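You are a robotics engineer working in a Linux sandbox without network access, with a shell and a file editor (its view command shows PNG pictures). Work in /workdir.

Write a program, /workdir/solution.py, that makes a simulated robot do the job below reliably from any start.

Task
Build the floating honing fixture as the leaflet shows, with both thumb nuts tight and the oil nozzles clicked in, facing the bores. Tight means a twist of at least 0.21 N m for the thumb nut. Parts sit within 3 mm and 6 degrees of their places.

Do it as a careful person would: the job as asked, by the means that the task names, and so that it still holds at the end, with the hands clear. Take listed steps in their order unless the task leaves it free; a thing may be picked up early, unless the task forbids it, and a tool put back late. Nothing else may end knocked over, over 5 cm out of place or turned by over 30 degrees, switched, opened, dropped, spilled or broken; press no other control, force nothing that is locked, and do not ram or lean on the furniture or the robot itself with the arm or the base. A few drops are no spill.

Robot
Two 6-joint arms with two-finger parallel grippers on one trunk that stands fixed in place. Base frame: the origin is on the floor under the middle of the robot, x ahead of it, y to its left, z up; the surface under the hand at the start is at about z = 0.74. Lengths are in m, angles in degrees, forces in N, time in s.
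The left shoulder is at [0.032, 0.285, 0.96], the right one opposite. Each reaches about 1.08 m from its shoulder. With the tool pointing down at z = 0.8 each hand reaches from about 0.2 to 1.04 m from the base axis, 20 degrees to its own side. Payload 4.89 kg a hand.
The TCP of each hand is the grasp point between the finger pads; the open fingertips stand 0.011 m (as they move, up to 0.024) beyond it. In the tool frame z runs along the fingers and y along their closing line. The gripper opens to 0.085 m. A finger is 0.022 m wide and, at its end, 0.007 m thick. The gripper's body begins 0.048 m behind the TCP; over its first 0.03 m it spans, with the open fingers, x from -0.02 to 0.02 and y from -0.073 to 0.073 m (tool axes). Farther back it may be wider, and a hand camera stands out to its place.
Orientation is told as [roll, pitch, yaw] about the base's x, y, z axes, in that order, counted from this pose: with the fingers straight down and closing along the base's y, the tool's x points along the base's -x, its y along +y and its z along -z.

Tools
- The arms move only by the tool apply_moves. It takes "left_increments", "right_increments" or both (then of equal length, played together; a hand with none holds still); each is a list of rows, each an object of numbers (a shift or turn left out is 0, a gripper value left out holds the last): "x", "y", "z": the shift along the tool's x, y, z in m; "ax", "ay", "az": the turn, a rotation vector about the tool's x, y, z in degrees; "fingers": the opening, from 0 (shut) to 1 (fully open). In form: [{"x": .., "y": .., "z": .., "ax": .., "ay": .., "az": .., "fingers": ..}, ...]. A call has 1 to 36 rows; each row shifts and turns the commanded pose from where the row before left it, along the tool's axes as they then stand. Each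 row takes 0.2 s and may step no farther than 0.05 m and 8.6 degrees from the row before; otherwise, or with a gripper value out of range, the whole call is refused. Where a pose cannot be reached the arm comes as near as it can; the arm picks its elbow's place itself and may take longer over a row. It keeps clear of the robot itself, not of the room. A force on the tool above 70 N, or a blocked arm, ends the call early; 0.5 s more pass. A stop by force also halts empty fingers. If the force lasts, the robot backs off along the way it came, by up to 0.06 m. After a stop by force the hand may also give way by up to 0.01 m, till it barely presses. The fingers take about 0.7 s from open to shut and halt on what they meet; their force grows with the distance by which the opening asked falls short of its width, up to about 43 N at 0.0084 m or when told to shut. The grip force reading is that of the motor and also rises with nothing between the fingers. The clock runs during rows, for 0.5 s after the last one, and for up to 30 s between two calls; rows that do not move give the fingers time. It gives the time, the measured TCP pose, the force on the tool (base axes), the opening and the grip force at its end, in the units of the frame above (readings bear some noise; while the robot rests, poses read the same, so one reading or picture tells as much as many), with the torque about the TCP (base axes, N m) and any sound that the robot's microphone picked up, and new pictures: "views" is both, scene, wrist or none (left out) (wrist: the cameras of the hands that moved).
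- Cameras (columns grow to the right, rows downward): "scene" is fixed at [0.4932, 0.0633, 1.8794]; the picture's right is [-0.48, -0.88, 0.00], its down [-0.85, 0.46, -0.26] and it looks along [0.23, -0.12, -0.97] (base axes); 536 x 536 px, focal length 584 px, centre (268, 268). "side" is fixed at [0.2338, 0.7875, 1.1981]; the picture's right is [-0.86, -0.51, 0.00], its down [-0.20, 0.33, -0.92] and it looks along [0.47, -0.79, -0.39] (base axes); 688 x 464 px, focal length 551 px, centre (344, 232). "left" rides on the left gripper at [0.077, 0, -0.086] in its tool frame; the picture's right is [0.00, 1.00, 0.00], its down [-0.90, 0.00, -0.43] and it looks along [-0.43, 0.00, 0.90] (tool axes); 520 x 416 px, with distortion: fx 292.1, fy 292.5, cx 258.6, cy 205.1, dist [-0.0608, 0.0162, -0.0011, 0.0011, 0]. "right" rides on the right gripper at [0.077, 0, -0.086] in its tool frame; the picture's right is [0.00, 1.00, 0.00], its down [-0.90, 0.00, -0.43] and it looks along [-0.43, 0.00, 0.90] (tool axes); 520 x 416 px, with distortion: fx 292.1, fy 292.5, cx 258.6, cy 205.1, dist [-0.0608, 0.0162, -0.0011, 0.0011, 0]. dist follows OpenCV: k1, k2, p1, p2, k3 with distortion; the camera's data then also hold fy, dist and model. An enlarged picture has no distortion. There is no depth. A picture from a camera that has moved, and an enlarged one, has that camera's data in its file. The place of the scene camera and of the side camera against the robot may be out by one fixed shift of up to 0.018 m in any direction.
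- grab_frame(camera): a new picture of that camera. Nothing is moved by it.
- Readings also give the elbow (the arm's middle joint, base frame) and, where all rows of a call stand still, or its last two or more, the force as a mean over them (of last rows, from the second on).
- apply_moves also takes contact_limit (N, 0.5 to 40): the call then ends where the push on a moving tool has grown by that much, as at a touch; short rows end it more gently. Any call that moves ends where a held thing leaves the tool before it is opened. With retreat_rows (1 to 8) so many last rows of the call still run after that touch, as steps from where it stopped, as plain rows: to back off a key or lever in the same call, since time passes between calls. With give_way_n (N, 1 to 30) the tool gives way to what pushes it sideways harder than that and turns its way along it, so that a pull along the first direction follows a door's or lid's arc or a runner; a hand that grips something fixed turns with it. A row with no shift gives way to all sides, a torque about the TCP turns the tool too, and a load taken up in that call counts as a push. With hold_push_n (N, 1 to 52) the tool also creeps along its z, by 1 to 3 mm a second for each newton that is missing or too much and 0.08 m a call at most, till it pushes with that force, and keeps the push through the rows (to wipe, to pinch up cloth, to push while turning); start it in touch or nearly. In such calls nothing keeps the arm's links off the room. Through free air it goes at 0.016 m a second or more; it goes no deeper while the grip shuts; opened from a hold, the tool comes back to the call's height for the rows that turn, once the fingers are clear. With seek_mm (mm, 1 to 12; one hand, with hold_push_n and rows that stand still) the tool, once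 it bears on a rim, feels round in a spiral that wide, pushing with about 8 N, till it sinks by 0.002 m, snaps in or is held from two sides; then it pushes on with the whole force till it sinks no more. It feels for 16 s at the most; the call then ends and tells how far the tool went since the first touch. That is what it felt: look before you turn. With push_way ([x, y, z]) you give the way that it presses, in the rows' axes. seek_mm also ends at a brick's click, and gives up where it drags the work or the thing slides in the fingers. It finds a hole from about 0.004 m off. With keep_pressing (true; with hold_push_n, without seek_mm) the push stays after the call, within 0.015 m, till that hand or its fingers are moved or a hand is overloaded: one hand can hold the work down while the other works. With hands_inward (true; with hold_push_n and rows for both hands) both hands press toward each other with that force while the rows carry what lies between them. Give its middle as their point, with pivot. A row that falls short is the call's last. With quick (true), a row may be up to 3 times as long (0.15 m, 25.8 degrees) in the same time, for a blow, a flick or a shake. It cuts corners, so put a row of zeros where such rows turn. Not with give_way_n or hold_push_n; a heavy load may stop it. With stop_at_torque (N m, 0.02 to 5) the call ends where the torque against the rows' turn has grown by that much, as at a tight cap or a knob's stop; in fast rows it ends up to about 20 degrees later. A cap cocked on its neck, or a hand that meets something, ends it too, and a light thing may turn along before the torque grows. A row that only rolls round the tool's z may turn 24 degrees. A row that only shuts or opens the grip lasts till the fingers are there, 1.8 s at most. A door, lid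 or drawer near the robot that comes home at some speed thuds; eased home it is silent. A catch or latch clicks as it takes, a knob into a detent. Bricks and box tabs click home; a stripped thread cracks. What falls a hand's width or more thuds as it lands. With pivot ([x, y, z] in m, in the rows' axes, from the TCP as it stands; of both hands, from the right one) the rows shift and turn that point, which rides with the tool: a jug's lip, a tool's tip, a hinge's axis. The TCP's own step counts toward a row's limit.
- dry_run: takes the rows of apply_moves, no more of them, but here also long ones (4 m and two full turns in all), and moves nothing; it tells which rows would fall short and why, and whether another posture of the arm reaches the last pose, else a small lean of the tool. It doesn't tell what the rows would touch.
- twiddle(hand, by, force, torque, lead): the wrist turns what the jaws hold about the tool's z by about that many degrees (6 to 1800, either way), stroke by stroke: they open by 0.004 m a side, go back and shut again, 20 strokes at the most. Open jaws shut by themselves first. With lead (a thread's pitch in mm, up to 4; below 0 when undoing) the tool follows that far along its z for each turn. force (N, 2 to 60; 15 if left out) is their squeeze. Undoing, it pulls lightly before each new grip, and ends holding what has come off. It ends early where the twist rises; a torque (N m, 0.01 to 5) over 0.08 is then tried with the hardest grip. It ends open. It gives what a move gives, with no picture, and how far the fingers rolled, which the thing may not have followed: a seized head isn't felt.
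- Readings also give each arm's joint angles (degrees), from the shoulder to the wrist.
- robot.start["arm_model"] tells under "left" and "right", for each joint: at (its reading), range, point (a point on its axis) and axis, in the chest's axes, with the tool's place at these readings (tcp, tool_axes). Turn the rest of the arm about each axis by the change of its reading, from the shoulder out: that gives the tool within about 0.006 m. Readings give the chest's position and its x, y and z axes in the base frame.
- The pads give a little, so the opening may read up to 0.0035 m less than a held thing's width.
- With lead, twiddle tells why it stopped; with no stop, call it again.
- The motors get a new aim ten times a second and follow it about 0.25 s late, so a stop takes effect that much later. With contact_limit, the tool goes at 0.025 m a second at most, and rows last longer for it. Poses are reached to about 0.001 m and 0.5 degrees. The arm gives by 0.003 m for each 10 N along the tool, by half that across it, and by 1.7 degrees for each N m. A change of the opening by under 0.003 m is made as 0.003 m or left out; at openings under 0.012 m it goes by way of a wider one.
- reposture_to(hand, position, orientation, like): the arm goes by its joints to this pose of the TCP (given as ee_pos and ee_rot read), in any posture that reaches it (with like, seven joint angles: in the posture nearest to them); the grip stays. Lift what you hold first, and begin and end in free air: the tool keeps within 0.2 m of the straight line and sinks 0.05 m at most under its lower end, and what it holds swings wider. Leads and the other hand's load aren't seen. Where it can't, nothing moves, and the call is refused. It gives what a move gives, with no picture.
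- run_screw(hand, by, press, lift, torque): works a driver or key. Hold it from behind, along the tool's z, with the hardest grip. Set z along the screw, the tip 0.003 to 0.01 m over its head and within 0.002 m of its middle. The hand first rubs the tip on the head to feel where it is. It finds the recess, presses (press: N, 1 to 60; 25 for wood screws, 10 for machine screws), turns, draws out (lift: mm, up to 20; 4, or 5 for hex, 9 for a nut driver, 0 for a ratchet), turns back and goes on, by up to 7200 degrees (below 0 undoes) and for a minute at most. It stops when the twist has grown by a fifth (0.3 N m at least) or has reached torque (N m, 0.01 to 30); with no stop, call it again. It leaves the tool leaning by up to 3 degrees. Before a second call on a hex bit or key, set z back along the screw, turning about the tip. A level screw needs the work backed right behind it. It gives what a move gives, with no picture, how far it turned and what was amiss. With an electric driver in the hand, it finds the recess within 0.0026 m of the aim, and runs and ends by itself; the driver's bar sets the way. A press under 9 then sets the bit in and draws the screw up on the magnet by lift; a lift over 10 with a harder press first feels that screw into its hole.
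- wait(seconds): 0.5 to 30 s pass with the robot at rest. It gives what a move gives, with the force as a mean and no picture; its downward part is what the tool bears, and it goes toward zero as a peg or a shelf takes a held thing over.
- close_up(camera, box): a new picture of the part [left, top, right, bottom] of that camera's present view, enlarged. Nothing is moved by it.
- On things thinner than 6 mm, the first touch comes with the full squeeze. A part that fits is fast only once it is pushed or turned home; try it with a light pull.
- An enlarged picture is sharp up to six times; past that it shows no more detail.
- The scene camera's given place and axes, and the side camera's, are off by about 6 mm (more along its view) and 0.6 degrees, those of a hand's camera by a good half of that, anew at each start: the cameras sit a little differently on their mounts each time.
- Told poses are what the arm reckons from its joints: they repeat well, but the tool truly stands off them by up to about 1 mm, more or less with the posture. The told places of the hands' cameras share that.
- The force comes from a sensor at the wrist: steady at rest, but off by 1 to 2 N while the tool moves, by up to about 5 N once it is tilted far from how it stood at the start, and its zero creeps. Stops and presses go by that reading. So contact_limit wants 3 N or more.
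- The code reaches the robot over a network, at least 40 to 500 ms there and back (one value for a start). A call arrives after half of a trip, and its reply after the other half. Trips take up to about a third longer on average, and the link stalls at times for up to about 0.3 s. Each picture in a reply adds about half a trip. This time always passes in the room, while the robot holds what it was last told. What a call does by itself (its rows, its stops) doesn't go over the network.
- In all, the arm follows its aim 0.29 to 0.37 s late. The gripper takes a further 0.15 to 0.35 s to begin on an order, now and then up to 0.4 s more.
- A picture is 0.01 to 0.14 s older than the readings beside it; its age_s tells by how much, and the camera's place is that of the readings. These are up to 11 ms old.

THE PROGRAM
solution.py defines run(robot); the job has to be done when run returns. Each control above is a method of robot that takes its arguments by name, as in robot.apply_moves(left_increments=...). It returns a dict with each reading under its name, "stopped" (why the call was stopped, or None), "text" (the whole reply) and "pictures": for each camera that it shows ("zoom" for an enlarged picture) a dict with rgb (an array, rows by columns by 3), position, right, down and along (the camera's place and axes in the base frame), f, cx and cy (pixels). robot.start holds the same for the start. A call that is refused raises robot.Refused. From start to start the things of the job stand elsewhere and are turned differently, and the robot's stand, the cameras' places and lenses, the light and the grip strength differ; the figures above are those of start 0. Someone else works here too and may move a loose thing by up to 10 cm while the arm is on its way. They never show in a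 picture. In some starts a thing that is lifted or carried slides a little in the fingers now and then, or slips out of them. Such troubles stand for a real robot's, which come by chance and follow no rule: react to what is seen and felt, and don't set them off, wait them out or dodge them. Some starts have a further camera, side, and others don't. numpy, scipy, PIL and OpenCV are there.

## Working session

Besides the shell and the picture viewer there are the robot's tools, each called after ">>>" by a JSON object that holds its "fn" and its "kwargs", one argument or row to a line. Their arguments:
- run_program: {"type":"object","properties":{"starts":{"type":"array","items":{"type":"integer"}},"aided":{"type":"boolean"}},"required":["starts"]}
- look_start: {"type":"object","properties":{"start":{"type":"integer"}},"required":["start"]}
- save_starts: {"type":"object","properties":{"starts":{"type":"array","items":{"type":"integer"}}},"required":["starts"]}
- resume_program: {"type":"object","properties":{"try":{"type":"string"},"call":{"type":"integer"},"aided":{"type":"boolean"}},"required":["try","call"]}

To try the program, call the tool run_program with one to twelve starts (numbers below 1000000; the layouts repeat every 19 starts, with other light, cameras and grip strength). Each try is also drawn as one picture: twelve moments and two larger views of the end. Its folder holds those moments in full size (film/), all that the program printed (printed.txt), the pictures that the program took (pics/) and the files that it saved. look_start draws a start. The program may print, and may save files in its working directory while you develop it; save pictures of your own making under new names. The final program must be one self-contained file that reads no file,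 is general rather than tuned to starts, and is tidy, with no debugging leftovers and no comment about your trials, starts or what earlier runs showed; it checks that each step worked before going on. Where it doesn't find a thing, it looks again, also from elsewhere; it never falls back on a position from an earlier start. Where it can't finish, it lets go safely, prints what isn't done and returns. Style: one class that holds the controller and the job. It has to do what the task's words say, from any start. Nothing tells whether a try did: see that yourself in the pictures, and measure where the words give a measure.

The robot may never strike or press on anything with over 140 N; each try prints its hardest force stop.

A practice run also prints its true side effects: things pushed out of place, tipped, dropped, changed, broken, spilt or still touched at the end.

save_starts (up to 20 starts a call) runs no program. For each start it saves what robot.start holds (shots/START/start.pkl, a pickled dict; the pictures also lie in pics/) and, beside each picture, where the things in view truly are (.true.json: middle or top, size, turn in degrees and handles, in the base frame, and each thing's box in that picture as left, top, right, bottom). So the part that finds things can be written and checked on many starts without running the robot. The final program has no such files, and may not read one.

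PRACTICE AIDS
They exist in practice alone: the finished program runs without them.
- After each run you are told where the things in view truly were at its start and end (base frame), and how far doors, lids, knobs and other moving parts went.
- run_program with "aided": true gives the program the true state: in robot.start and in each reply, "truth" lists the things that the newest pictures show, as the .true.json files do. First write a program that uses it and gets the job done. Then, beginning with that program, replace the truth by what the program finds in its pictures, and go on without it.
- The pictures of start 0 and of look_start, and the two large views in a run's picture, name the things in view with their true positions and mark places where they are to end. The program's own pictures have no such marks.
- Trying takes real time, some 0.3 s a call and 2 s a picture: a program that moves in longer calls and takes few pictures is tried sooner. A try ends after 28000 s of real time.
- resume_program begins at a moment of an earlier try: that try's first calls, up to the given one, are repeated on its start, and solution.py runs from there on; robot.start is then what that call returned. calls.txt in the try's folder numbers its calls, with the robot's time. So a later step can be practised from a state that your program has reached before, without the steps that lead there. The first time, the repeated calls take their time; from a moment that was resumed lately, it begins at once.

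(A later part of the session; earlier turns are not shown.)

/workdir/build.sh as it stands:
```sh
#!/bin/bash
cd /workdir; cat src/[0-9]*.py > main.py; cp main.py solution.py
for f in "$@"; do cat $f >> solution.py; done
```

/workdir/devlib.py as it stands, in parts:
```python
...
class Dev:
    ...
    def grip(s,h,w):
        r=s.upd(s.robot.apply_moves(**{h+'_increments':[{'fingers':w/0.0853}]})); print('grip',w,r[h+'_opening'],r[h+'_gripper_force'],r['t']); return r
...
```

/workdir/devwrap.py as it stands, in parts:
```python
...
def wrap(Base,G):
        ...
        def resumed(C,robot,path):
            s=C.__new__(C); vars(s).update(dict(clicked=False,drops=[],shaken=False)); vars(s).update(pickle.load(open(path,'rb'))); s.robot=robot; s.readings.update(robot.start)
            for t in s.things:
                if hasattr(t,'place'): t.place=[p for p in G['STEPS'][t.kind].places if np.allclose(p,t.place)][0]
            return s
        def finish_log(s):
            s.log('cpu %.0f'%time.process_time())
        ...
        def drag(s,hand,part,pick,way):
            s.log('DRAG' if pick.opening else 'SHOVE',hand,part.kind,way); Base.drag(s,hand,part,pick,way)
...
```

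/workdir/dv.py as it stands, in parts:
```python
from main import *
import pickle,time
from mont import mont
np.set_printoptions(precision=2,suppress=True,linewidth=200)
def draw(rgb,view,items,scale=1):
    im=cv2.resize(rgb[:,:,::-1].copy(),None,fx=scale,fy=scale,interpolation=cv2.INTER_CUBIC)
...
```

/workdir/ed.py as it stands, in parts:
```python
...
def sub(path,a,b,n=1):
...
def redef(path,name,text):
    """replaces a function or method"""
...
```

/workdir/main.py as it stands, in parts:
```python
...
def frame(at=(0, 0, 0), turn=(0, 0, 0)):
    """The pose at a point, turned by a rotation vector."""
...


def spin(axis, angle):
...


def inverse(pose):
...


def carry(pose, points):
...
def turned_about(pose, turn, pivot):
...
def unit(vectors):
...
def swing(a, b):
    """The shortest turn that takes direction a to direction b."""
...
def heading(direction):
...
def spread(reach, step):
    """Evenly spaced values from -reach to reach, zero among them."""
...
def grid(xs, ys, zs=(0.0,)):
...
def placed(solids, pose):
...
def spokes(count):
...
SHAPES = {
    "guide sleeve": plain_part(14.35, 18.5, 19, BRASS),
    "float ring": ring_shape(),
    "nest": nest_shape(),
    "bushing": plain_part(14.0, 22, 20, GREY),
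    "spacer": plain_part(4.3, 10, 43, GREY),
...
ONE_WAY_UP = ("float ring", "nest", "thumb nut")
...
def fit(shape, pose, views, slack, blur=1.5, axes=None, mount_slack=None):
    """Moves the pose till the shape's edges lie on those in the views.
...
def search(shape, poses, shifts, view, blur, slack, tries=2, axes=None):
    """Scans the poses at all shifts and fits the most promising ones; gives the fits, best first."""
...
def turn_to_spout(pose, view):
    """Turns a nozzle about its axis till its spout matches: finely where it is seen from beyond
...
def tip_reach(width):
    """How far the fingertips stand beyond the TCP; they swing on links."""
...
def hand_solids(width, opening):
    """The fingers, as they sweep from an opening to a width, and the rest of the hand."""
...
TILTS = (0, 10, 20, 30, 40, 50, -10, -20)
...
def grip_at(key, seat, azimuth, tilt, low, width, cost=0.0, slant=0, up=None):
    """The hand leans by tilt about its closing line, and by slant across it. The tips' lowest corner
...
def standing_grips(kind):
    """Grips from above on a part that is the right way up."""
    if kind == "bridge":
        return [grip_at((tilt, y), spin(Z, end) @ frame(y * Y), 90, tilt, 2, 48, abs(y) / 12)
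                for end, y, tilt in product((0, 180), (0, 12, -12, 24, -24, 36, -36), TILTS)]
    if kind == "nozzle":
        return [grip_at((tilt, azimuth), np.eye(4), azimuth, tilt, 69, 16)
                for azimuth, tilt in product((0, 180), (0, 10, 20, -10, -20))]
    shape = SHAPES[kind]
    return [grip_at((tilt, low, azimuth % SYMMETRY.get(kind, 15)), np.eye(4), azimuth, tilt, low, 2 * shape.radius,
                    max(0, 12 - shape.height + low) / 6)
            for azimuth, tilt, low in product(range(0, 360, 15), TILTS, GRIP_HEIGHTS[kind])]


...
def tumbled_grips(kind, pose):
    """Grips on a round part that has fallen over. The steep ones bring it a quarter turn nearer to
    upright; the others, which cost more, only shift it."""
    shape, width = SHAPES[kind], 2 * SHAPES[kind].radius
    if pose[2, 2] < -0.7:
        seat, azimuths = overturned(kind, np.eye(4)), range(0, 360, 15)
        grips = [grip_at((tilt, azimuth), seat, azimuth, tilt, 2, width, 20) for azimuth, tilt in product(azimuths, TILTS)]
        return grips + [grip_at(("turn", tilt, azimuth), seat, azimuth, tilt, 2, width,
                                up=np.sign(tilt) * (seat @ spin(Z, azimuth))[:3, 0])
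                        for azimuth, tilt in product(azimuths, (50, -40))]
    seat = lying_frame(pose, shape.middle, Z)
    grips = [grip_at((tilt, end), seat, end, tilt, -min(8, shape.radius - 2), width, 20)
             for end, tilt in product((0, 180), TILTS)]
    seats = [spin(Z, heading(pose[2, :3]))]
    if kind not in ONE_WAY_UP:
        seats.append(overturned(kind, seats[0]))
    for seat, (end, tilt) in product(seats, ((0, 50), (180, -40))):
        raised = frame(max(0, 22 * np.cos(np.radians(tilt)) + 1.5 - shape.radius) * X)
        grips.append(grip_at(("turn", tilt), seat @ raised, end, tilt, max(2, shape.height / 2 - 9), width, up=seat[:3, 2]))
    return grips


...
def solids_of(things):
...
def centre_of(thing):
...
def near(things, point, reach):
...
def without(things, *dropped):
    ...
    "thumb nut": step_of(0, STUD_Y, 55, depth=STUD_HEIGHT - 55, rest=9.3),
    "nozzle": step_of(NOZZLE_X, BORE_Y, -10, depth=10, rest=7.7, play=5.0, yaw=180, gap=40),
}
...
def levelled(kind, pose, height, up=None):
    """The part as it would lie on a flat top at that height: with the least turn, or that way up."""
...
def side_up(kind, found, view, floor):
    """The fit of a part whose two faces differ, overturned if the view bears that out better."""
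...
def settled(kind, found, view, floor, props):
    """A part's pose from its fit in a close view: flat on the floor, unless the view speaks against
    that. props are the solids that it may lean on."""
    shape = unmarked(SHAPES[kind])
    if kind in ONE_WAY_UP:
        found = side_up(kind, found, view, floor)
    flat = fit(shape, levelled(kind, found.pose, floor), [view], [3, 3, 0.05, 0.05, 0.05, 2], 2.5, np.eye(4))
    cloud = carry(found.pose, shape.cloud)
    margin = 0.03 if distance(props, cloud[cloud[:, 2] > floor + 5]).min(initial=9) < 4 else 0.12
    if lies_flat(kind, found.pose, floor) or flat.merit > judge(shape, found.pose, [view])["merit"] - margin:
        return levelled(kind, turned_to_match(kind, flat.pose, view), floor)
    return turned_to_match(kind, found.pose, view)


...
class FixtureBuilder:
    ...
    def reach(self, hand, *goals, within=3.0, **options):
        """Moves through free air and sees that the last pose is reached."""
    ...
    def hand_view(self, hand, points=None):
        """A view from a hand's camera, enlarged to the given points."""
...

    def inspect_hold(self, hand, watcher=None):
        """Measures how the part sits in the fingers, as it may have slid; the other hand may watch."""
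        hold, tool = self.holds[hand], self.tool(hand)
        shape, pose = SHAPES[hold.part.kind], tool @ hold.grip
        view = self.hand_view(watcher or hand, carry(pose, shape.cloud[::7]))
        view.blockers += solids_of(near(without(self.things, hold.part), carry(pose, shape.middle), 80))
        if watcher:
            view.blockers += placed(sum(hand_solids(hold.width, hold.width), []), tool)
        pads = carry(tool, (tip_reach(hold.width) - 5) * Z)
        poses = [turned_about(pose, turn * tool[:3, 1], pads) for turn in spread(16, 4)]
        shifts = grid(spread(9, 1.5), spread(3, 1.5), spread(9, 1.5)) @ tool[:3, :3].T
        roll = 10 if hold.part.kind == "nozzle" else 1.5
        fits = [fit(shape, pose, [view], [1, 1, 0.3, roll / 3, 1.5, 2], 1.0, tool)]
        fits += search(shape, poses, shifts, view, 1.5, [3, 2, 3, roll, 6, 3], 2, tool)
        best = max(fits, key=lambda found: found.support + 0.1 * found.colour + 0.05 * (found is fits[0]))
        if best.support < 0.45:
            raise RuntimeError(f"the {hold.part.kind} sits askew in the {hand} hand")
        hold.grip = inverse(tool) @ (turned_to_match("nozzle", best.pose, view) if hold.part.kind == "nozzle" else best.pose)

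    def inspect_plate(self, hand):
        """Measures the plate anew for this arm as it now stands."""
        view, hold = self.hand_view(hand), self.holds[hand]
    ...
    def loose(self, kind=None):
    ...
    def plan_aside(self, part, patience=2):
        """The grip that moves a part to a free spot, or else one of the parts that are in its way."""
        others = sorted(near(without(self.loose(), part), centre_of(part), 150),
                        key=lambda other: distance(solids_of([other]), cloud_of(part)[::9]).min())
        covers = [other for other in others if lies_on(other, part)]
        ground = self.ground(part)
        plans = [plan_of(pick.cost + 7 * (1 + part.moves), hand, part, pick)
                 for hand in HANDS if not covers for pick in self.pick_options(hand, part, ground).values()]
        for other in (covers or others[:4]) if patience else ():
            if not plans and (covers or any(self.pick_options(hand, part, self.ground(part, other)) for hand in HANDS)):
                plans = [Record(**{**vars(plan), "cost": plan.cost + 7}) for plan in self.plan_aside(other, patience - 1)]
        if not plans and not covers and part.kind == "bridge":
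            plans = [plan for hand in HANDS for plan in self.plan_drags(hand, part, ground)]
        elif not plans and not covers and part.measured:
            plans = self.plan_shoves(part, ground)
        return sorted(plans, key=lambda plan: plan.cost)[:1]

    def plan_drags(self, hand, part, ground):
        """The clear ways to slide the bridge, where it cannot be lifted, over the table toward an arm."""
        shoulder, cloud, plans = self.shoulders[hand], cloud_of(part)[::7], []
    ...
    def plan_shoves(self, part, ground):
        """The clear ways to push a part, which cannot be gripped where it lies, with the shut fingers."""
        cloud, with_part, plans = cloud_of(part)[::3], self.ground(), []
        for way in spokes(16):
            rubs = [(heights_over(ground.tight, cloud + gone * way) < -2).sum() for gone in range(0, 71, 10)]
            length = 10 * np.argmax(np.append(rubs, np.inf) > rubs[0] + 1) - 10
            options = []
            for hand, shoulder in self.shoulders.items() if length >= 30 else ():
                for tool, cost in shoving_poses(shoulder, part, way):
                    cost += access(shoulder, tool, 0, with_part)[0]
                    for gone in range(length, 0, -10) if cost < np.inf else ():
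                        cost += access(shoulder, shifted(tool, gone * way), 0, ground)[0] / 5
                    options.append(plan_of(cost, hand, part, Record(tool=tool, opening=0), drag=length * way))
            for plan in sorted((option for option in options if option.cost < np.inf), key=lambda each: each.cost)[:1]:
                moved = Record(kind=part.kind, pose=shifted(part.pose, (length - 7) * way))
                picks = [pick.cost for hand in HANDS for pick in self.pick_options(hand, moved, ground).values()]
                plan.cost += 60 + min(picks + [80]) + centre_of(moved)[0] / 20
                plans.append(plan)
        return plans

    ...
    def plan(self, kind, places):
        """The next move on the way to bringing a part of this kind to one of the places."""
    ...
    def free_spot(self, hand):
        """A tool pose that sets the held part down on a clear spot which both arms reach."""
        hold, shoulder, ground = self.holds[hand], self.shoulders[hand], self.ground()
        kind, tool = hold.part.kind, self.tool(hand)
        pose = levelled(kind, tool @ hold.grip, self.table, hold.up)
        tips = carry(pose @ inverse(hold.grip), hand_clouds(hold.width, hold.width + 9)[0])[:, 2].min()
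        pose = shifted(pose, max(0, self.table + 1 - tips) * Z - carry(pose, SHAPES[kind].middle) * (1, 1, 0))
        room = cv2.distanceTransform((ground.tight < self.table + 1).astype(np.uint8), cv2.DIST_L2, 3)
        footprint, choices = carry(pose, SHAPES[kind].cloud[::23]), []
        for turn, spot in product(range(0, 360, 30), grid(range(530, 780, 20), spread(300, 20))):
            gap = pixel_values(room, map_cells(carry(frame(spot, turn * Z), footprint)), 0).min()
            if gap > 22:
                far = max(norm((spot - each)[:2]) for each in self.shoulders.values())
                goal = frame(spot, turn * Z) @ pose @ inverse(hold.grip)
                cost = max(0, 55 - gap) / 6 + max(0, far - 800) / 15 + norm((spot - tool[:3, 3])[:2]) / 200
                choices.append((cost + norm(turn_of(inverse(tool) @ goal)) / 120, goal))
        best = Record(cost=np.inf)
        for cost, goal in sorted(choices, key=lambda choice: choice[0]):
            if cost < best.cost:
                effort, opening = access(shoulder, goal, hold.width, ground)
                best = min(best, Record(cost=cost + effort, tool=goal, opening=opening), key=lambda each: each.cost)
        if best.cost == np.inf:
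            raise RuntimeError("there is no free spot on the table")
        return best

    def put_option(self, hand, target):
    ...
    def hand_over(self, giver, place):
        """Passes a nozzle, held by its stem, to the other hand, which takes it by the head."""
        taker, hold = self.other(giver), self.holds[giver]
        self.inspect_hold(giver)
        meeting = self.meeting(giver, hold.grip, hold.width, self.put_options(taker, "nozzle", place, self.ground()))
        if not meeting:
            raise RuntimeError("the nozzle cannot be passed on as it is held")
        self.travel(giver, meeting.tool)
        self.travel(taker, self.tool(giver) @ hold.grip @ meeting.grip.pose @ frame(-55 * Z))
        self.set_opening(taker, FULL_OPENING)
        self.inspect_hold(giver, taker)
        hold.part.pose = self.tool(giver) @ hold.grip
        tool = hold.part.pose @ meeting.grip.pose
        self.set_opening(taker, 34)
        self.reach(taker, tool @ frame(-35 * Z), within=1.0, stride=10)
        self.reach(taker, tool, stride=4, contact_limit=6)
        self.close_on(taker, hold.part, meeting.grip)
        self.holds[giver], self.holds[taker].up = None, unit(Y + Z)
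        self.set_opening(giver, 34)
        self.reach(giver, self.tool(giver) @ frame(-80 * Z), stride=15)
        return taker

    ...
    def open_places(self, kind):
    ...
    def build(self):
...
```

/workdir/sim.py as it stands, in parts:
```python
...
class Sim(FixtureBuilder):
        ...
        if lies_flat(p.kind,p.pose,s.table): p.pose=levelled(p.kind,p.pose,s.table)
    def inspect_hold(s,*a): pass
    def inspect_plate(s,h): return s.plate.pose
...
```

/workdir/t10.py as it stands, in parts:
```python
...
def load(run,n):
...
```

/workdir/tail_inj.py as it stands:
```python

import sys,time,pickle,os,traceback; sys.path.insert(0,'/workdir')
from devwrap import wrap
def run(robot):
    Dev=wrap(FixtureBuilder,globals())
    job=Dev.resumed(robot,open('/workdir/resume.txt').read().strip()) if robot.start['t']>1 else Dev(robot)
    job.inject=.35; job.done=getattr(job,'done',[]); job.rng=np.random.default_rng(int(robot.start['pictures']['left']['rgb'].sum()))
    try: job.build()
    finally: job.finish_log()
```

```bash
cd /workdir && cp -r src src_v3 && python3 - <<'E'
from ed import *
redef(J,'inspect_hold','''
    def inspect_hold(self, hand, watcher=None):
        """Measures how the part sits in the fingers, as it may have slid; the other hand may watch."""
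        hold, tool = self.holds[hand], self.tool(hand)
        kind, shape, pose = hold.part.kind, SHAPES[hold.part.kind], tool @ hold.grip
        pads = carry(tool, (tip_reach(hold.width) - 5) * Z)
        poses = [turned_about(pose, turn * tool[:3, 1], pads) for turn in sorted(spread(15, 3), key=abs)]
        view = self.hand_view(watcher or hand, np.vstack([carry(each, shape.cloud[::7]) for each in poses[:7]]))
        view.blockers += solids_of(near(without(self.things, hold.part), carry(pose, shape.middle), 80))
        if watcher:
            view.blockers += placed(sum(hand_solids(hold.width, hold.width), []), tool)
        shifts = grid(spread(9, 1.5), spread(3, 1.5), spread(9, 1.5)) @ tool[:3, :3].T
        roll = 10 if kind == "nozzle" else 1.5
        fits = [fit(shape, pose, [view], [1, 1, 0.3, roll / 3, 1.5, 2], 1.0, tool)]
        fits += [fit(shape, each, [view], [1, 1, 1.5, roll / 3, 1.5, 2], 1.0, tool) for each in poses]
        fits += search(shape, poses, shifts, view, 1.5, [3, 2, 3, roll, 6, 3], 2, tool)
        best = max(fits, key=lambda found: found.support + 0.1 * found.colour + 0.05 * (found is fits[0]))
        if best.support < 0.45:
            raise RuntimeError(f"the {kind} sits askew in the {hand} hand")
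        hold.grip = inverse(tool) @ (turn_to_spout(best.pose, view) if kind == "nozzle" else best.pose)
''')
sub(P,'rest=7.7, play=5.0, yaw=180','rest=7.7, play=9.0, yaw=180')
sub(P,'''    if kind in ONE_WAY_UP:
        found = side_up(kind, found, view, floor)
    flat =''','''    if kind == "nozzle" and found.pose[2, 2] > 0.97:
        plumb = turned_about(found.pose, swing(found.pose[:3, 2], Z), carry(found.pose, 88 * Z))
        return turn_to_spout(fit(shape, plumb, [view], [2, 2, 2, 0.05, 0.05, 2], 1.0).pose, view)
    if kind in ONE_WAY_UP:
        found = side_up(kind, found, view, floor)
    flat =''')
sub(P,'''    """A part's pose from its fit in a close view: flat on the floor, unless the view speaks against
    that. props are the solids that it may lean on."""''','''    """A part's pose from its fit in a close view: plumb in a hole, or flat on the floor unless the
    view speaks against that. props are the solids that it may lean on."""''')
sub(P,'''azimuth, tilt, 69, 16)
''','''azimuth, tilt, 69, 16, up=unit(Y + Z))
''')
sub(J,"        self.holds[giver], self.holds[taker].up = None, unit(Y + Z)\n","        self.holds[giver] = None\n")
sub(P,'''             for end, tilt in product((0, 180), TILTS)]
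    seats = [spin''','''             for end, tilt in product((0, 180), TILTS)]
    grips += [grip_at(("faces", tilt, end), seat, end, tilt, -min(8, shape.radius - 2), shape.height, 30)
              for end, tilt in product((90, 270), TILTS)]
    seats = [spin''')
E
grep -n "free_spot" -r src | head; cat sim.py | head -80
```

```text
src/5_job.py:483:    def free_spot(self, hand):
src/5_job.py:552:        part, spot = self.holds[hand].part, self.free_spot(hand)
"""Kinematic dry run of the plan on stored worlds."""
from dv import *
import main,sys,copy
from t3 import truth
from t7 import KIND
W=pickle.load(open('worlds.pkl','rb'))
class R:
    class Refused(Exception): pass
class Sim(FixtureBuilder):
    def __init__(s,things,start,verbose=False):
        s.robot=R; s.things=copy.deepcopy(things); s.plate=s.things[0]; s.table=s.plate.pose[2,3]-20; s.start=start
        s.shoulders={'left':np.array([60,420,960.]),'right':np.array([60,-420,960.])}
        if hasattr(Sim,'SH'): s.shoulders=Sim.SH
        s.tools={'left':frame((579,175,1104))@DOWN,'right':frame((494,-265,1097))@DOWN}; s.open=dict.fromkeys(HANDS,85.3)
        s.holds=dict.fromkeys(HANDS); s.doubts=[]; s.drops=[]; s.shaken=False; s.clicked=False; [setattr(t,'measured',False) for t in s.things]; s.plate_poses={h:s.plate.pose for h in HANDS}; s.readings={'text':'snap','stopped':None}
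        s.seq=[]; s.rows=0; s.next_width=0; s.low=[]; s.verbose=verbose
    def tool(s,h): return s.tools[h].copy()
    def opening(s,h): return s.open[h]
    def call(s,control,**k):
        s.clicked=True
        if control=='twiddle': s.readings['fingers rolled']=900; return 'torque'
        h='left' if 'left_increments' in k else 'right'
        for r in k[h+'_increments']:
            s.rows+=1
            s.tools[h]=s.tools[h]@frame([1000*r.get(a,0) for a in 'xyz'],[r.get(a,0) for a in('ax','ay','az')])
            if 'fingers' in r: s.open[h]=max(r['fingers']*85.3,s.next_width)
            a=posture(s.shoulders[h],s.tools[h])
            if a.stretch>814 or abs(a.roll)>200: s.low.append((h,round(a.stretch),round(a.roll)))
    def close_on(s,hand,part,grip):
        s.next_width=grip.width; FixtureBuilder.close_on(s,hand,part,grip); s.next_width=0
    def get_bearings(s): pass
    def survey(s):
        G=truth(s.start)
        for x in G:
            k=KIND[x['name']]; c=np.array(x['centre'])*1000
            if lacking(s.things,k) and k in('float ring','guide sleeve') and not s.covers() and min([norm(centre_of(t)-c) for t in W[s.start] if t.kind==k]+[99])>20:
                s.things.append(Record(kind=k,pose=frame((*c[:2],s.table),(x['yaw']+90)*Z),loose=True,moves=0,measured=False))
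    def inspect(s,h,p):
        p.measured=True
        if lies_flat(p.kind,p.pose,s.table): p.pose=levelled(p.kind,p.pose,s.table)
    def inspect_hold(s,*a): pass
    def inspect_plate(s,h): return s.plate.pose
    def inspect_seat(s,h,part,place): s.seq[-1]+='!'; return 0
    def grasp(s,h,part,pick):
        s.seq.append(f"{part.kind.split()[-1][:3]}{h[0].upper()}{pick.cost:.0f}"+('/sl%d'%pick.grip.key[-1] if pick.grip.key[-1] else '')+('/sp' if pick.grip.key[0]=='spout' else ''))
        if s.verbose: print(part.kind,h,centre_of(part).round(),pick.grip.key,round(pick.cost,1))
        FixtureBuilder.grasp(s,h,part,pick)
    def persist(s,action,*a,**k):
        try: action(*a); return True
        except RuntimeError as e: s.seq.append('FAIL '+str(e)); s.holds=dict.fromkeys(HANDS); raise
    def drag(s,h,p,k,way): FixtureBuilder.drag(s,h,p,k,way); s.seq[-1]+=f'(drag{way[:2].round()})'
Sim.SH={'left':np.array([60,420,960.]),'right':np.array([60,-420,960.])}
if __name__=='__main__':
    for st in [int(a) for a in sys.argv[1:] if a!='-v'] or range(19,38):
        t=time.time(); j=Sim(W[st],st,'-v' in sys.argv)
        import io,contextlib
        with contextlib.redirect_stdout(sys.stdout if j.verbose else io.StringIO()): j.build()
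        print(st%19,'%.0fs'%(time.time()-t),'rows',j.rows,' '.join(j.seq),j.low[:3],flush=True)
```

```bash
cd /workdir && python3 - <<'E'
from ed import *
sub(J,'''            plans = self.plan_shoves(part, ground)
        return sorted''','''            plans = self.plan_shoves(part, ground)
        for other in others[:3] if patience and part.measured else ():
            if not plans and not other.moves:
                plans = self.plan_aside(other, 0)
        return sorted''')
sub(J,'''        for way in spokes(16):
            rubs''','''        for way in (spin(Z, heading(self.plate.pose[:3, 0]) + turn)[:3, 0] for turn in np.arange(0, 360, 22.5)):
            rubs''')
sub(J,'''    def free_spot(self, hand):
        """A tool pose that sets the held part down on a clear spot which both arms reach."""
        hold, shoulder, ground = self.holds[hand], self.shoulders[hand], self.ground()
        kind, tool = hold.part.kind, self.tool(hand)
        pose = levelled(kind, tool @ hold.grip, self.table, hold.up)
''','''    def free_spot(self, hand, up):
        """A tool pose that sets the held part down, that way up, on a clear spot which both arms reach."""
        hold, shoulder, ground = self.holds[hand], self.shoulders[hand], self.ground()
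        kind, tool = hold.part.kind, self.tool(hand)
        pose = levelled(kind, tool @ hold.grip, self.table, up)
''')
sub(J,'''        if best.cost == np.inf:
            raise RuntimeError("there is no free spot on the table")
        return best
''','''        return best if best.cost < np.inf else None
''')
sub(J,'''        part, spot = self.holds[hand].part, self.free_spot(hand)
''','''        hold, part = self.holds[hand], self.holds[hand].part
        spot = self.free_spot(hand, hold.up) or self.free_spot(hand, -hold.grip[2, :3])
        if not spot:
            raise RuntimeError("there is no free spot on the table")
''')
E
./build.sh tail_inj.py; cat > t27.py <<'E'
from dv import *
import sys,pickle,main
from devwrap import wrap
class R:
    class Refused(Exception): pass
    start={}
import os; os.chdir('/tmp')
Dev=wrap(FixtureBuilder,vars(main)); os.chdir('/workdir')
run,ck,kind=sys.argv[1:4]
j=Dev.resumed(R,f'runs/{run}/ck{ck}.pkl')
t=time.time(); p=j.plan(kind,j.open_places(kind))
print('%.1fs'%(time.time()-t),p.cost,p.hand,p.part.kind,centre_of(p.part),getattr(p.pick,'grip',None) and p.pick.grip.key,p.drag,p.place is not None)
for part in j.loose(kind):
    t=time.time(); S=j.plan_shoves(part,j.ground(part)); print([(round(s.cost),s.hand,s.drag.round()) for s in S],'%.1fs'%(time.time()-t))
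E
python3 t27.py 016_start95 416 spacer
```

```text
0.7s 189.7179049309341 right spacer [ 833.5 -191.6  749. ] None [-70.  -0.   0.] False
[(190, 'right', array([-70.,  -0.,   0.]))] 0.1s
```

```bash
cd /workdir && python3 - <<'E'
from ed import *
sub(P,'''    grips += [grip_at(("faces", tilt, end), seat, end, tilt, -min(8, shape.radius - 2), shape.height, 30)
              for end, tilt in product((90, 270), TILTS)]
''','''    grips += [grip_at(("faces", tilt, end, y), seat @ frame(y * Y), end, tilt, -min(8, shape.radius - 2),
                      shape.height, 30 + abs(y)) for end, tilt, y in product((90, 270), TILTS, (0, 5, -5))]
''')
E
./build.sh tail_inj.py; python3 t27.py 016_start95 416 spacer; cat runs/016_start95/log.txt | grep -n CHECKPOINT | tail -9; grep -n CHECKPOINT runs/016_start99/log.txt | tail -3;  grep -n CHECKPOINT runs/016_start102/log.txt | tail -3
```

```text
0.6s 14.825692103365022 right thumb nut [ 856.1 -219.6  749.4] (0, 7, 0, 0) None False
[(146, 'right', array([-70.,  -0.,   0.]))] 0.2s
93:[281 579s] CHECKPOINT 281
100:[301 610s] CHECKPOINT 301
110:[325 673s] CHECKPOINT 325
114:[339 686s] CHECKPOINT 339
119:[354 718s] CHECKPOINT 354
124:[369 749s] CHECKPOINT 369
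129:[384 781s] CHECKPOINT 384
134:[400 814s] CHECKPOINT 400
139:[416 847s] CHECKPOINT 416
162:[468 1318s] CHECKPOINT 468
172:[505 1392s] CHECKPOINT 505
191:[582 1546s] CHECKPOINT 582
173:[523 1022s] CHECKPOINT 523
194:[575 1305s] CHECKPOINT 575
210:[635 1402s] CHECKPOINT 635
```

```bash
cd /workdir && cat > tail_dev.py <<'E'

import sys,time,pickle,os,traceback; sys.path.insert(0,'/workdir')
from devwrap import wrap
def run(robot):
    Dev=wrap(FixtureBuilder,globals())
    if robot.start['t']>1:
        path=min(open('/workdir/resume.txt').read().split(),key=lambda p:abs(pickle.load(open(p,'rb'))['readings']['t']-robot.start['t']))
        job=Dev.resumed(robot,path); job.inject=0
    else: job=Dev(robot)
    try: job.build()
    finally: job.finish_log()
E
printf "/workdir/runs/016_start95/ck339.pkl\n/workdir/runs/016_start99/ck582.pkl\n/workdir/runs/016_start102/ck635.pkl\n" > resume.txt; ./build.sh tail_dev.py
```

```text
(no output)
```

>>> {"fn": "resume_program", "kwargs": {
  "try": "016_start95",
  "call": 339,
  "aided": true
}}

```text
start 95: the program ran to its end; ended at 1642 s after 275 calls; force stops 0; side effects: none; picture: runs/017_start95/film.png
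truly, at the start (base frame, m): bronze guide sleeve middle [0.854, 0.096, 0.749], turned -132.0 degrees; brass float ring middle [0.663, 0.122, 0.748], turned -61.0 degrees; black nest middle [0.627, 0.392, 0.749], turned -46.0 degrees; raw bushing middle [0.69, -0.112, 0.75], turned 105.0 degrees; spacer sleeve middle [0.624, -0.235, 0.761], turned 49.0 degrees; bronze guide sleeve middle [1.057, 0.229, 0.749], turned 77.0 degrees; brass float ring middle [0.868, 0.217, 0.748], turned -90.0 degrees; black nest middle [0.949, -0.03, 0.749], turned -132.0 degrees; raw bushing middle [0.913, -0.116, 0.75], turned -87.0 degrees; spacer sleeve middle [0.659, -0.417, 0.761], turned -121.0 degrees; blue clamp bridge middle [0.894, 0.302, 0.756], turned 176.0 degrees; thumb nut middle [0.844, -0.212, 0.75], turned -140.0 degrees; oil nozzle middle [0.704, -0.305, 0.745], turned 70.0 degrees; thumb nut middle [0.878, -0.361, 0.75], turned 1.0 degrees; oil nozzle middle [0.958, -0.202, 0.745], turned 71.0 degrees
truly, at the end (base frame, m): bronze guide sleeve middle [0.81, -0.013, 0.757], turned -131.0 degrees; brass float ring middle [0.81, -0.087, 0.768], turned -90.0 degrees; black nest middle [0.809, -0.014, 0.781], turned 0.0 degrees; raw bushing middle [0.809, -0.087, 0.792], turned 105.0 degrees; spacer sleeve middle [0.811, -0.142, 0.781], turned 53.0 degrees; bronze guide sleeve middle [0.81, -0.087, 0.757], turned 48.0 degrees; brass float ring middle [0.81, -0.014, 0.768], turned -90.0 degrees; black nest middle [0.809, -0.087, 0.781], turned 180.0 degrees; raw bushing middle [0.809, -0.013, 0.792], turned 48.0 degrees; spacer sleeve middle [0.811, 0.042, 0.781], turned -101.0 degrees; blue clamp bridge middle [0.81, -0.05, 0.809], turned 90.0 degrees; thumb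 nut middle [0.81, -0.142, 0.825], turned -163.0 degrees; oil nozzle middle [0.849, -0.087, 0.796], turned -90.0 degrees; thumb nut middle [0.81, 0.042, 0.825], turned -1.0 degrees; oil nozzle middle [0.849, -0.013, 0.796], turned -91.0 degrees
Mishap: the nozzle has slipped out of the right hand.
The fixture is built.
```

>>> {"fn": "resume_program", "kwargs": {
  "try": "016_start99",
  "call": 582,
  "aided": true
}}

```text
start 99: the program ran to its end; ended at 1788 s after 108 calls; force stops 1, the hardest at 70 N; side effects: none; picture: runs/018_start99/film.png
truly, at the start (base frame, m): bronze guide sleeve middle [0.563, 0.272, 0.749], turned -30.0 degrees; brass float ring middle [0.734, 0.21, 0.748], turned 147.0 degrees; black nest middle [0.92, 0.215, 0.749], turned -79.0 degrees; raw bushing middle [0.64, 0.097, 0.75], turned 168.0 degrees; spacer sleeve middle [0.782, -0.209, 0.761], turned -29.0 degrees; bronze guide sleeve middle [0.905, 0.129, 0.749], turned 8.0 degrees; brass float ring middle [1.049, 0.34, 0.748], turned -100.0 degrees; black nest middle [0.76, 0.382, 0.749], turned 3.0 degrees; raw bushing middle [0.967, 0.06, 0.75], turned 159.0 degrees; spacer sleeve middle [0.668, -0.292, 0.761], turned 8.0 degrees; blue clamp bridge middle [0.867, 0.35, 0.746], turned 87.0 degrees; thumb nut middle [0.72, 0.045, 0.75], turned -167.0 degrees; oil nozzle middle [0.848, 0.146, 0.765], turned 118.0 degrees; thumb nut middle [0.77, -0.294, 0.75], turned 95.0 degrees; oil nozzle middle [0.975, -0.244, 0.749], turned -20.0 degrees
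truly, at the end (base frame, m): bronze guide sleeve middle [0.81, 0.137, 0.757], turned -90.0 degrees; brass float ring middle [0.81, 0.063, 0.768], turned 90.0 degrees; black nest middle [0.81, 0.063, 0.781], turned -179.0 degrees; raw bushing middle [0.81, 0.136, 0.792], turned 169.0 degrees; spacer sleeve middle [0.81, 0.192, 0.781], turned 73.0 degrees; bronze guide sleeve middle [0.81, 0.063, 0.757], turned -37.0 degrees; brass float ring middle [0.81, 0.137, 0.768], turned -90.0 degrees; black nest middle [0.81, 0.136, 0.781], turned 0.0 degrees; raw bushing middle [0.81, 0.063, 0.792], turned 159.0 degrees; spacer sleeve middle [0.81, 0.009, 0.781], turned 9.0 degrees; blue clamp bridge middle [0.811, 0.1, 0.809], turned 90.0 degrees; thumb nut middle [0.81, 0.192, 0.825], turned -162.0 degrees; oil nozzle middle [0.848, 0.063, 0.796], turned -90.0 degrees; thumb nut middle [0.81, 0.008, 0.825], turned 96.0 degrees; oil nozzle middle [0.849, 0.137, 0.796], turned -92.0 degrees
The fixture is built.
```

>>> {"fn": "resume_program", "kwargs": {
  "try": "016_start102",
  "call": 635,
  "aided": true
}}

```text
start 102: the program ran to its end; ended at 1654 s after 138 calls; force stops 1, the hardest at 70 N; side effects: none; picture: runs/019_start102/film.png
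truly, at the start (base frame, m): bronze guide sleeve middle [0.847, 0.282, 0.749], turned -95.0 degrees; brass float ring middle [0.624, 0.174, 0.748], turned 67.0 degrees; black nest middle [0.628, 0.312, 0.749], turned -109.0 degrees; raw bushing middle [0.909, 0.121, 0.75], turned -55.0 degrees; spacer sleeve middle [0.95, 0.012, 0.761], turned -176.0 degrees; bronze guide sleeve middle [0.783, 0.551, 0.749], turned -178.0 degrees; brass float ring middle [0.738, 0.377, 0.748], turned 59.0 degrees; black nest middle [0.901, 0.513, 0.749], turned 78.0 degrees; raw bushing middle [0.719, 0.029, 0.75], turned 100.0 degrees; spacer sleeve middle [1.023, 0.094, 0.761], turned -136.0 degrees; blue clamp bridge middle [0.923, 0.401, 0.757], turned 13.0 degrees; thumb nut middle [0.8, -0.137, 0.75], turned -136.0 degrees; oil nozzle middle [0.752, -0.327, 0.745], turned -141.0 degrees; thumb nut middle [0.892, -0.156, 0.75], turned 37.0 degrees; oil nozzle middle [1.013, -0.305, 0.745], turned -125.0 degrees
truly, at the end (base frame, m): bronze guide sleeve middle [0.81, 0.137, 0.757], turned 147.0 degrees; brass float ring middle [0.81, 0.137, 0.768], turned 90.0 degrees; black nest middle [0.81, 0.137, 0.781], turned 180.0 degrees; raw bushing middle [0.81, 0.064, 0.792], turned -55.0 degrees; spacer sleeve middle [0.81, 0.192, 0.781], turned 164.0 degrees; bronze guide sleeve middle [0.81, 0.063, 0.757], turned -133.0 degrees; brass float ring middle [0.81, 0.064, 0.768], turned 90.0 degrees; black nest middle [0.81, 0.064, 0.781], turned 180.0 degrees; raw bushing middle [0.81, 0.137, 0.792], turned 100.0 degrees; spacer sleeve middle [0.81, 0.008, 0.781], turned 164.0 degrees; blue clamp bridge middle [0.811, 0.1, 0.809], turned 90.0 degrees; thumb nut middle [0.81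, 0.008, 0.825], turned 40.0 degrees; oil nozzle middle [0.849, 0.137, 0.796], turned -88.0 degrees; thumb nut middle [0.81, 0.192, 0.825], turned 105.0 degrees; oil nozzle middle [0.849, 0.063, 0.796], turned -92.0 degrees
Mishap: the nozzle has slipped out of the right hand.
The fixture is built.
```

```bash
cd /workdir; head -40 runs/017_start95/log.txt | cut -c1-170; cat runs/018*/log.txt runs/019*/log.txt | cut -c1-200
```

```text
[339 692s] CHECKPOINT 339
[341 698s] NEST [(array([ 0.3, -0.3,  0.2]), 0.63), (array([ 3.7,  0. , -0.3]), 0.38), (array([-3.2,  0.1, -0.1]), 0.38)] sup=0.63 col=0.80 sig=0.96 mer=0.54
[343 700s] NEST [(array([-0.2,  0.2,  0.2]), 0.63), (array([ 3.3,  0. , -0.2]), 0.36), (array([-3.7,  0.1, -0.2]), 0.36)] sup=0.63 col=0.83 sig=0.96 mer=0.55
[345 707s] inspect right thumb nut [ 856.6 -219.7  739.1] tilt0.0 yaw-0.0 moved [ 0.8 -0.3 -0.4] sup=0.85 col=0.98 sig=0.82 mer=0.84
[345 707s] GRASP right thumb nut (0, 7, 0, 0) cost 0.1 open 45.6
[349 717s] closed 31.5 of 31.6 F [0.5, 0.0, 1.4] 43.8
[356 732s] ASIDE thumb nut [ 650.  -119.8  739.1] tilt0.0 yaw-0.0
[358 737s] inspect right spacer [ 811.7 -193.5  749. ] tilt90.0 yaw96.0 moved [-0.4  0.4 -0. ] sup=0.88 col=0.98 sig=0.72 mer=0.86
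[358 737s] GRASP right spacer ('faces', 0, 90, -5, 0) cost 35.2 open 57.0
[362 747s] closed 42.7 of 43.0 F [0.5, -0.2, 1.0] 44.5
[370 764s] ASIDE spacer [648.3 -22.  749. ] tilt90.0 yaw96.0
[373 770s] inspect right spacer [648.5 -25.2 749.1] tilt90.0 yaw96.2 moved [ 0.3 -3.2  0. ] sup=0.82 col=0.82 sig=0.93 mer=0.71
[373 770s] GRASP right spacer ('turn', 50, 0) cost 6.2 open 34.0
[377 782s] closed 19.9 of 20.0 F [0.2, -0.3, 2.0] 44.9
[383 798s] ASIDE spacer [650.4 -19.7 739.1] tilt0.0 yaw39.5
[387 811s] inspect left spacer [651.6 -18.3 739.1] tilt0.0 yaw-0.0 moved [1.2 1.4 0. ] sup=0.78 col=0.96 sig=0.94 mer=0.76
[387 811s] GRASP left spacer (0, 30, 0, 0) cost 0.2 open 34.0
[391 820s] closed 19.6 of 20.0 F [-0.1, -0.3, 0.5] 44.7
[396 827s] hold spacer shift [ 0.5  0.2 -0.3] [ 0.3  0.9 -0.1] sup=0.89 col=0.96 sig=0.88 mer=0.86
[397 827s] plate [ 0.3 -0.  -0. ][ 0. -0. -0.] sup=0.92 col=0.97 sig=0.32 mer=0.91
[400 838s] IN spacer off [ 1.1 -0.6 -0.6] cost 0.2 [809.8  42.3 813.7] tilt0.7 yaw134.9 F [-1.0, -0.3, 6.3]
[404 844s] SEAT left spacer [ 0.6 -0.4  0.7] tilt0.2 yaw0.1 sup=0.87 col=0.95 sig=0.80 mer=0.84
[404 844s] CHECKPOINT 404
[406 848s] inspect left bridge [894.  301.5 751.3] tilt19.4 yaw85.5 moved [ 1.8  2.1 -0.4] sup=0.86 col=0.99 sig=0.95 mer=0.86
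[406 848s] GRASP left bridge (0, 0, 0) cost 0.2 open 62
[412 860s] closed 47.9 of 48.0 F [-0.6, -0.4, 0.3] 45.1
[418 870s] hold bridge shift [ 0.6 -0.3  0.6] [-0.  0.  0.] sup=0.82 col=0.99 sig=0.78 mer=0.82
[419 870s] plate [ 0.4 -0.4 -0. ][-0.  0. -0.] sup=0.78 col=0.96 sig=0.30 mer=0.76
[421 878s] IN bridge off [-0.1  0.4  0.8] cost 1.3 [810.4 -50.5 826.6] tilt0.1 yaw90.0 F [-0.3, 0.1, -0.9]
[425 884s] SEAT left bridge [ 0.3 -0.   1. ] tilt0.7 yaw0.0 sup=0.93 col=0.99 sig=0.96 mer=0.92
[425 884s] CHECKPOINT 425
[429 898s] inspect right thumb nut [ 649.8 -119.3  739.1] tilt0.0 yaw0.0 moved [-0.3  0.5  0. ] sup=0.84 col=0.98 sig=0.82 mer=0.83
[429 898s] GRASP right thumb nut (0, 7, 0, 0) cost 0.0 open 45.6
[433 908s] closed 31.5 of 31.6 F [0.2, 0.6, 1.1] 44.9
[438 914s] hold thumb nut shift [-0.8 -0.1 -0.1] [ 0.2  0.2 -0. ] sup=0.90 col=0.98 sig=0.79 mer=0.89
[439 914s] plate [0.4 0.4 0. ][ 0.  0. -0.] sup=0.98 col=0.90 sig=0.20 mer=0.91
[443 923s] IN thumb nut off [0.8 0.2 7.5] cost 0.0 [ 808.9 -142.7  844. ] tilt0.5 yaw-164.7 F [-0.2, -0.3, 1.4]
[444 926s]   ~ apply_moves {'hold_push_n': 5} [0.8095, -0.1426, 0.8512] F [3.1, 0.6, 5.2] T [-0.22, 0.06, 0.04] op 0.0315 
[445 993s]   ~ twiddle {'hand': 'right', 'by': 900, 'torque': 0.3, 'lead': 1.25} [0.8095, -0.1424, 0.8493] F [-0.1, 0.2, 0.7] T [-0.02, 0.0, 0.01] op 0.0473 fingers rolle
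[446 1062s]   ~ twiddle {'hand': 'right', 'by': 900, 'torque': 0.3, 'lead': 1.25} [0.8102, -0.1432, 0.8473] F [-0.5, 0.1, -0.2] T [0.02, -0.05, 0.02] op 0.0473 fingers ro
[582 1551s] CHECKPOINT 582
[584 1557s] inspect left nozzle [862.1 135.5 748.8] tilt0.1 yaw-179.4 moved [-2.6 -0.8 -0.4] sup=0.69 col=0.98 sig=0.78 mer=0.69
[584 1557s] GRASP left nozzle (0, 180, 0) cost 0.5 open 30
[588 1566s] closed 15.8 of 16.0 F [-0.3, 1.4, 0.0] 45.4
[589 1567s]   ~ apply_moves {} [0.8635, 0.1358, 0.8673] F [0.0, 1.3, -2.1] T [-0.19, -0.04, 0.0] op 0.0158 heard: pop | stops so far: 1, the hardest at 70 N
[592 1570s] hold nozzle shift [ 0.6 -0.5  0.2] [-0.4  0.9  0. ] sup=0.88 col=0.98 sig=0.79 mer=0.87
[593 1570s] plate [-0.2 -0.1 -0. ][0. 0. 0.] sup=0.92 col=0.99 sig=0.40 mer=0.92
[596 1578s] IN nozzle off [-0.4  0.   4.9] cost 0.2 [859.2 137.  842.9] tilt1.1 yaw179.7 F [-0.1, 1.6, -2.3]
[603 1590s] inspect left nozzle [860.8 135.8 752.7] tilt0.0 yaw177.9 moved [-0.4  0.2 -0.6] sup=0.76 col=0.98 sig=0.79 mer=0.75
[609 1602s]   ~ apply_moves {'hold_push_n': 15, 'push_way': [0.018481577530202988, 0.0016398640285587738, 0.9998278562522466]} [0.8612, 0.1355, 0.8706] F [-1.0, 1.1, 14.9] T [-0.13, 0.04, 0.01] op 0.0
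[610 1604s]   ~ apply_moves {'hold_push_n': 25, 'push_way': [0.018481577530202988, 0.0016398640285587738, 0.9998278562522466]} [0.8618, 0.1353, 0.8699] F [-1.1, 1.0, 25.0] T [-0.09, 0.14, 0.01] op 0.0
[611 1607s]   ~ apply_moves {'hold_push_n': 35, 'push_way': [0.018481577530202988, 0.0016398640285587738, 0.9998278562522466]} [0.8609, 0.1352, 0.8657] F [-4.8, 2.0, 35.5] T [-0.09, 0.22, 0.02] op 0.0
[615 1612s] SEAT left nozzle [-5.1  0.4 -0.5] tilt2.7 yaw-2.0 sup=0.71 col=0.98 sig=0.79 mer=0.70
[615 1612s] CHECKPOINT 615
[618 1617s] NEST [(array([ 3.6,  0.1, -0. ]), 0.66), (array([ 5.9,  0. , -0. ]), 0.3), (array([-4.,  0., -0.]), 0.29)] sup=0.66 col=0.00 sig=0.05 mer=0.20
[628 1636s] inspect left nozzle [915.2 118.2 746.7] tilt89.1 yaw73.8 moved [-0.5 -1.6  0.5] sup=0.78 col=0.99 sig=0.92 mer=0.78
[630 1643s] inspect left nozzle [914.9 118.7 746.7] tilt89.1 yaw73.8 moved [-0.3  0.5  0. ] sup=0.81 col=0.99 sig=0.70 mer=0.81
[630 1643s] SHOVE left nozzle [-28.3  28.3   0. ]
[639 1666s] inspect left nozzle [907.4 126.5 746.7] tilt89.1 yaw74.6 moved [ 16.2 -15.9   0. ] sup=0.74 col=0.99 sig=0.88 mer=0.74
[639 1666s] GRASP left nozzle ('stem', 0, 22, 0, 0) cost 9.0 open 28
[643 1676s] closed 13.7 of 14.0 F [-0.7, 1.2, 0.2] 45.5
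[651 1694s] ASIDE nozzle [603.1 121.4 746.7] tilt89.1 yaw74.6
[655 1708s] inspect right nozzle [603.9 120.6 746.7] tilt89.1 yaw74.8 moved [ 0.8 -0.8  0. ] sup=0.77 col=0.99 sig=0.92 mer=0.77
[655 1708s] GRASP right nozzle ('stem', 0, 38, 0, 0) cost 0.1 open 28
[659 1718s] closed 13.7 of 14.0 F [0.7, -0.2, 1.2] 46.1
[661 1720s] hold nozzle shift [-0.6 -0.6  1.2] [-3.9 -0.5 -0.1] sup=0.82 col=0.99 sig=0.81 mer=0.81
[664 1732s] hold nozzle shift [ 1.8 -0.5 -1.9] [ 4.3  0.4 -0.2] sup=0.84 col=0.98 sig=0.70 mer=0.83
[668 1741s] closed 15.8 of 16.0 F [-0.4, 2.4, -0.9] 46.1
[675 1757s] hold nozzle shift [-0.4 -0.7  0.4] [0.  0.2 0.1] sup=0.86 col=0.98 sig=0.80 mer=0.85
[676 1757s] plate [ 0.  0. -0.][-0.  0.  0.] sup=0.92 col=0.98 sig=0.35 mer=0.91
[680 1767s] IN nozzle off [-0.1 -0.4  4.6] cost 0.9 [858.6  62.9 844.7] tilt0.2 yaw-179.8 F [-0.1, 1.0, -0.7]
[681 1770s]   ~ apply_moves {'contact_limit': 30} [0.859, 0.0626, 0.8451] F [-3.2, 2.0, 15.4] T [-0.06, 0.04, 0.01] op 0.0158 heard: snap | stops so far: 1, the hardest at 70 N
[687 1778s] SEAT left nozzle [-3.  -0.2 -0.4] tilt2.0 yaw0.0 sup=0.69 col=0.98 sig=0.79 mer=0.68
[690 1788s] cpu 20
[635 1404s] CHECKPOINT 635
[637 1409s] inspect left nozzle [860.5 137.4 748.4] tilt0.0 yaw179.5 moved [-4.2 -1.   0. ] sup=0.71 col=0.98 sig=0.79 mer=0.70
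[637 1409s] GRASP left nozzle (0, 180, 0) cost 0.4 open 30
[641 1417s] closed 16.0 of 16.0 F [1.2, 0.7, 0.3] 49.0
[642 1418s]   ~ apply_moves {} [0.8607, 0.1374, 0.8672] F [-0.1, 0.0, -0.8] T [-0.01, 0.0, 0.02] op 0.016 heard: pop
[645 1420s] hold nozzle shift [ 0.2  0.1 -0.1] [-0.   0.2 -0. ] sup=0.85 col=0.98 sig=0.84 mer=0.84
[646 1420s] plate [ 0.1 -0.3  0. ][-0.  0.  0.] sup=0.94 col=0.98 sig=0.40 mer=0.93
[648 1426s] IN nozzle off [-0.   0.1  5.4] cost 0.2 [859.8 136.8 842.1] tilt0.5 yaw179.5 F [1.7, -0.7, 0.8]
[655 1436s] inspect left nozzle [860.1 137.6 751. ] tilt0.0 yaw-178.6 moved [ 0.3  0.2 -1.2] sup=0.85 col=0.98 sig=0.78 mer=0.84
[659 1444s]   ~ apply_moves {'hold_push_n': 15, 'push_way': [0.009099309811268169, -0.0030196844389333345, 0.9999540409773082]} [0.8603, 0.1375, 0.869] F [-0.4, 0.2, 15.1] T [-0.06, 0.17, 0.02] op 0.0
[660 1446s]   ~ apply_moves {'hold_push_n': 25, 'push_way': [0.009099309811268169, -0.0030196844389333345, 0.9999540409773082]} [0.8603, 0.1376, 0.8655] F [-2.6, 0.1, 25.3] T [0.0, 0.3, 0.02] op 0.0 h
[664 1451s] SEAT left nozzle [-0.4  0.5 -0.1] tilt0.6 yaw1.3 sup=0.85 col=0.98 sig=0.78 mer=0.84
[664 1451s] CHECKPOINT 664
[666 1454s] NEST [(array([ 5.7,  0. , -0. ]), 0.3), (array([-3.5, -0. ,  0. ]), 0.03), (array([-1.,  0.,  0.]), 0.0)] sup=0.30 col=0.40 sig=0.15 mer=0.17
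[676 1478s] inspect right nozzle [1055.1 -326.8  746. ] tilt89.1 yaw-129.4 moved [-0.5  1.8 -1.6] sup=0.67 col=0.99 sig=0.94 mer=0.67
[676 1478s] GRASP right nozzle ('stem', -20, 62, 180, 0) cost 6.1 open 28
[680 1486s] closed 13.6 of 14.0 F [-0.3, -0.7, 0.8] 48.4
[687 1500s] ASIDE nozzle [ 693.1 -140.4  746. ] tilt89.1 yaw-129.4
[689 1503s] inspect right nozzle [ 692.3 -141.2  746. ] tilt89.1 yaw-128.9 moved [-0.7 -0.7  0. ] sup=0.76 col=0.99 sig=0.96 mer=0.75
[689 1503s] GRASP right nozzle ('stem', 0, 38, 180, 0) cost 0.1 open 28
[693 1512s] closed 13.6 of 14.0 F [-1.0, -1.0, 0.7] 48.8
[695 1513s] hold nozzle shift [-0.1 -0.5 -0.7] [-0.8 -0.7 -0.2] sup=0.68 col=0.98 sig=0.95 mer=0.67
[696 1516s]   ~ apply_moves {} [0.6357, -0.0577, 0.842] F [-0.6, -1.0, -1.4] T [0.26, -0.08, -0.11] op 0.0 stopped in row 9 (right hand): the held thing left the tool; the commanded pose is now the me
[696 1516s] !!! the nozzle has slipped out of the right hand
[709 1526s] survey [('nozzle', 665, -38, 748, 0.1, 0.87)] lack {}
[709 1526s] CHECKPOINT 709
[711 1534s] NEST [(array([ 5.7, -0.2,  0.1]), 0.28), (array([ 3.5,  0. , -0. ]), 0.43), (array([-3.4, -0.1,  0. ]), 0.04)] sup=0.28 col=0.40 sig=0.15 mer=0.16
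[721 1558s] inspect right nozzle [656.  -83.5 746. ] tilt89.1 yaw154.1 moved [0.6 1.3 0.5] sup=0.75 col=0.99 sig=0.92 mer=0.75
[721 1558s] GRASP right nozzle ('stem', 0, 38, 0, 0) cost 0.1 open 28
[725 1567s] closed 13.6 of 14.0 F [-0.6, -1.2, 0.1] 48.6
[727 1568s] hold nozzle shift [-0.1  1.3  0.5] [-1.  -0.3 -0.1] sup=0.78 col=0.99 sig=0.76 mer=0.78
[731 1580s] hold nozzle shift [-0.4 -0.7  0.2] [ 1.5  0.5 -0.4] sup=0.87 col=0.98 sig=0.71 mer=0.86
[735 1588s] closed 16.0 of 16.0 F [2.5, 0.0, 0.2] 48.5
[742 1602s] hold nozzle shift [-5.   0.7 -3.8] [ 0.  -5.3  5.8] sup=0.76 col=0.98 sig=0.74 mer=0.75
[743 1602s] plate [-0.   0.1  0. ][-0. -0. -0.] sup=0.94 col=0.97 sig=0.34 mer=0.92
[749 1611s] hold nozzle shift [ 4.5 -0.3  4.2] [-0.1  5.4 -0.5] sup=0.82 col=0.98 sig=0.79 mer=0.81
[750 1611s] plate [ 0. -0. -0.][ 0.  0. -0.] sup=0.95 col=0.99 sig=0.31 mer=0.95
[754 1619s] IN nozzle off [ 0.3 -0.2  5.4] cost 1.0 [859.   62.8 843.2] tilt0.2 yaw-174.6 F [0.9, 0.2, -1.7]
[761 1629s] inspect left nozzle [860.2  63.8 754.2] tilt0.0 yaw178.4 moved [-1.5  0.4  0.9] sup=0.81 col=0.98 sig=0.78 mer=0.80
[765 1638s]   ~ apply_moves {'hold_push_n': 15, 'push_way': [-0.0023451832300906894, -0.0029439521699382077, 0.9999929166055322]} [0.861, 0.0639, 0.87] F [-0.5, 0.3, 15.1] T [-0.01, 0.12, -0.01] op 0.
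[766 1640s]   ~ apply_moves {'hold_push_n': 25, 'push_way': [-0.0023451832300906894, -0.0029439521699382077, 0.9999929166055322]} [0.8615, 0.0636, 0.8694] F [-0.1, 0.7, 24.6] T [-0.05, 0.24, -0.01] op
[767 1641s]   ~ apply_moves {'hold_push_n': 35, 'push_way': [-0.0023451832300906894, -0.0029439521699382077, 0.9999929166055322]} [0.8617, 0.0633, 0.8655] F [-1.0, -0.3, 2.7] T [0.07, 0.17, 0.0] op 0.
[770 1645s] SEAT left nozzle [-1.1  0.  -0.8] tilt1.2 yaw-1.8 sup=0.82 col=0.98 sig=0.78 mer=0.81
[773 1654s] cpu 21
```

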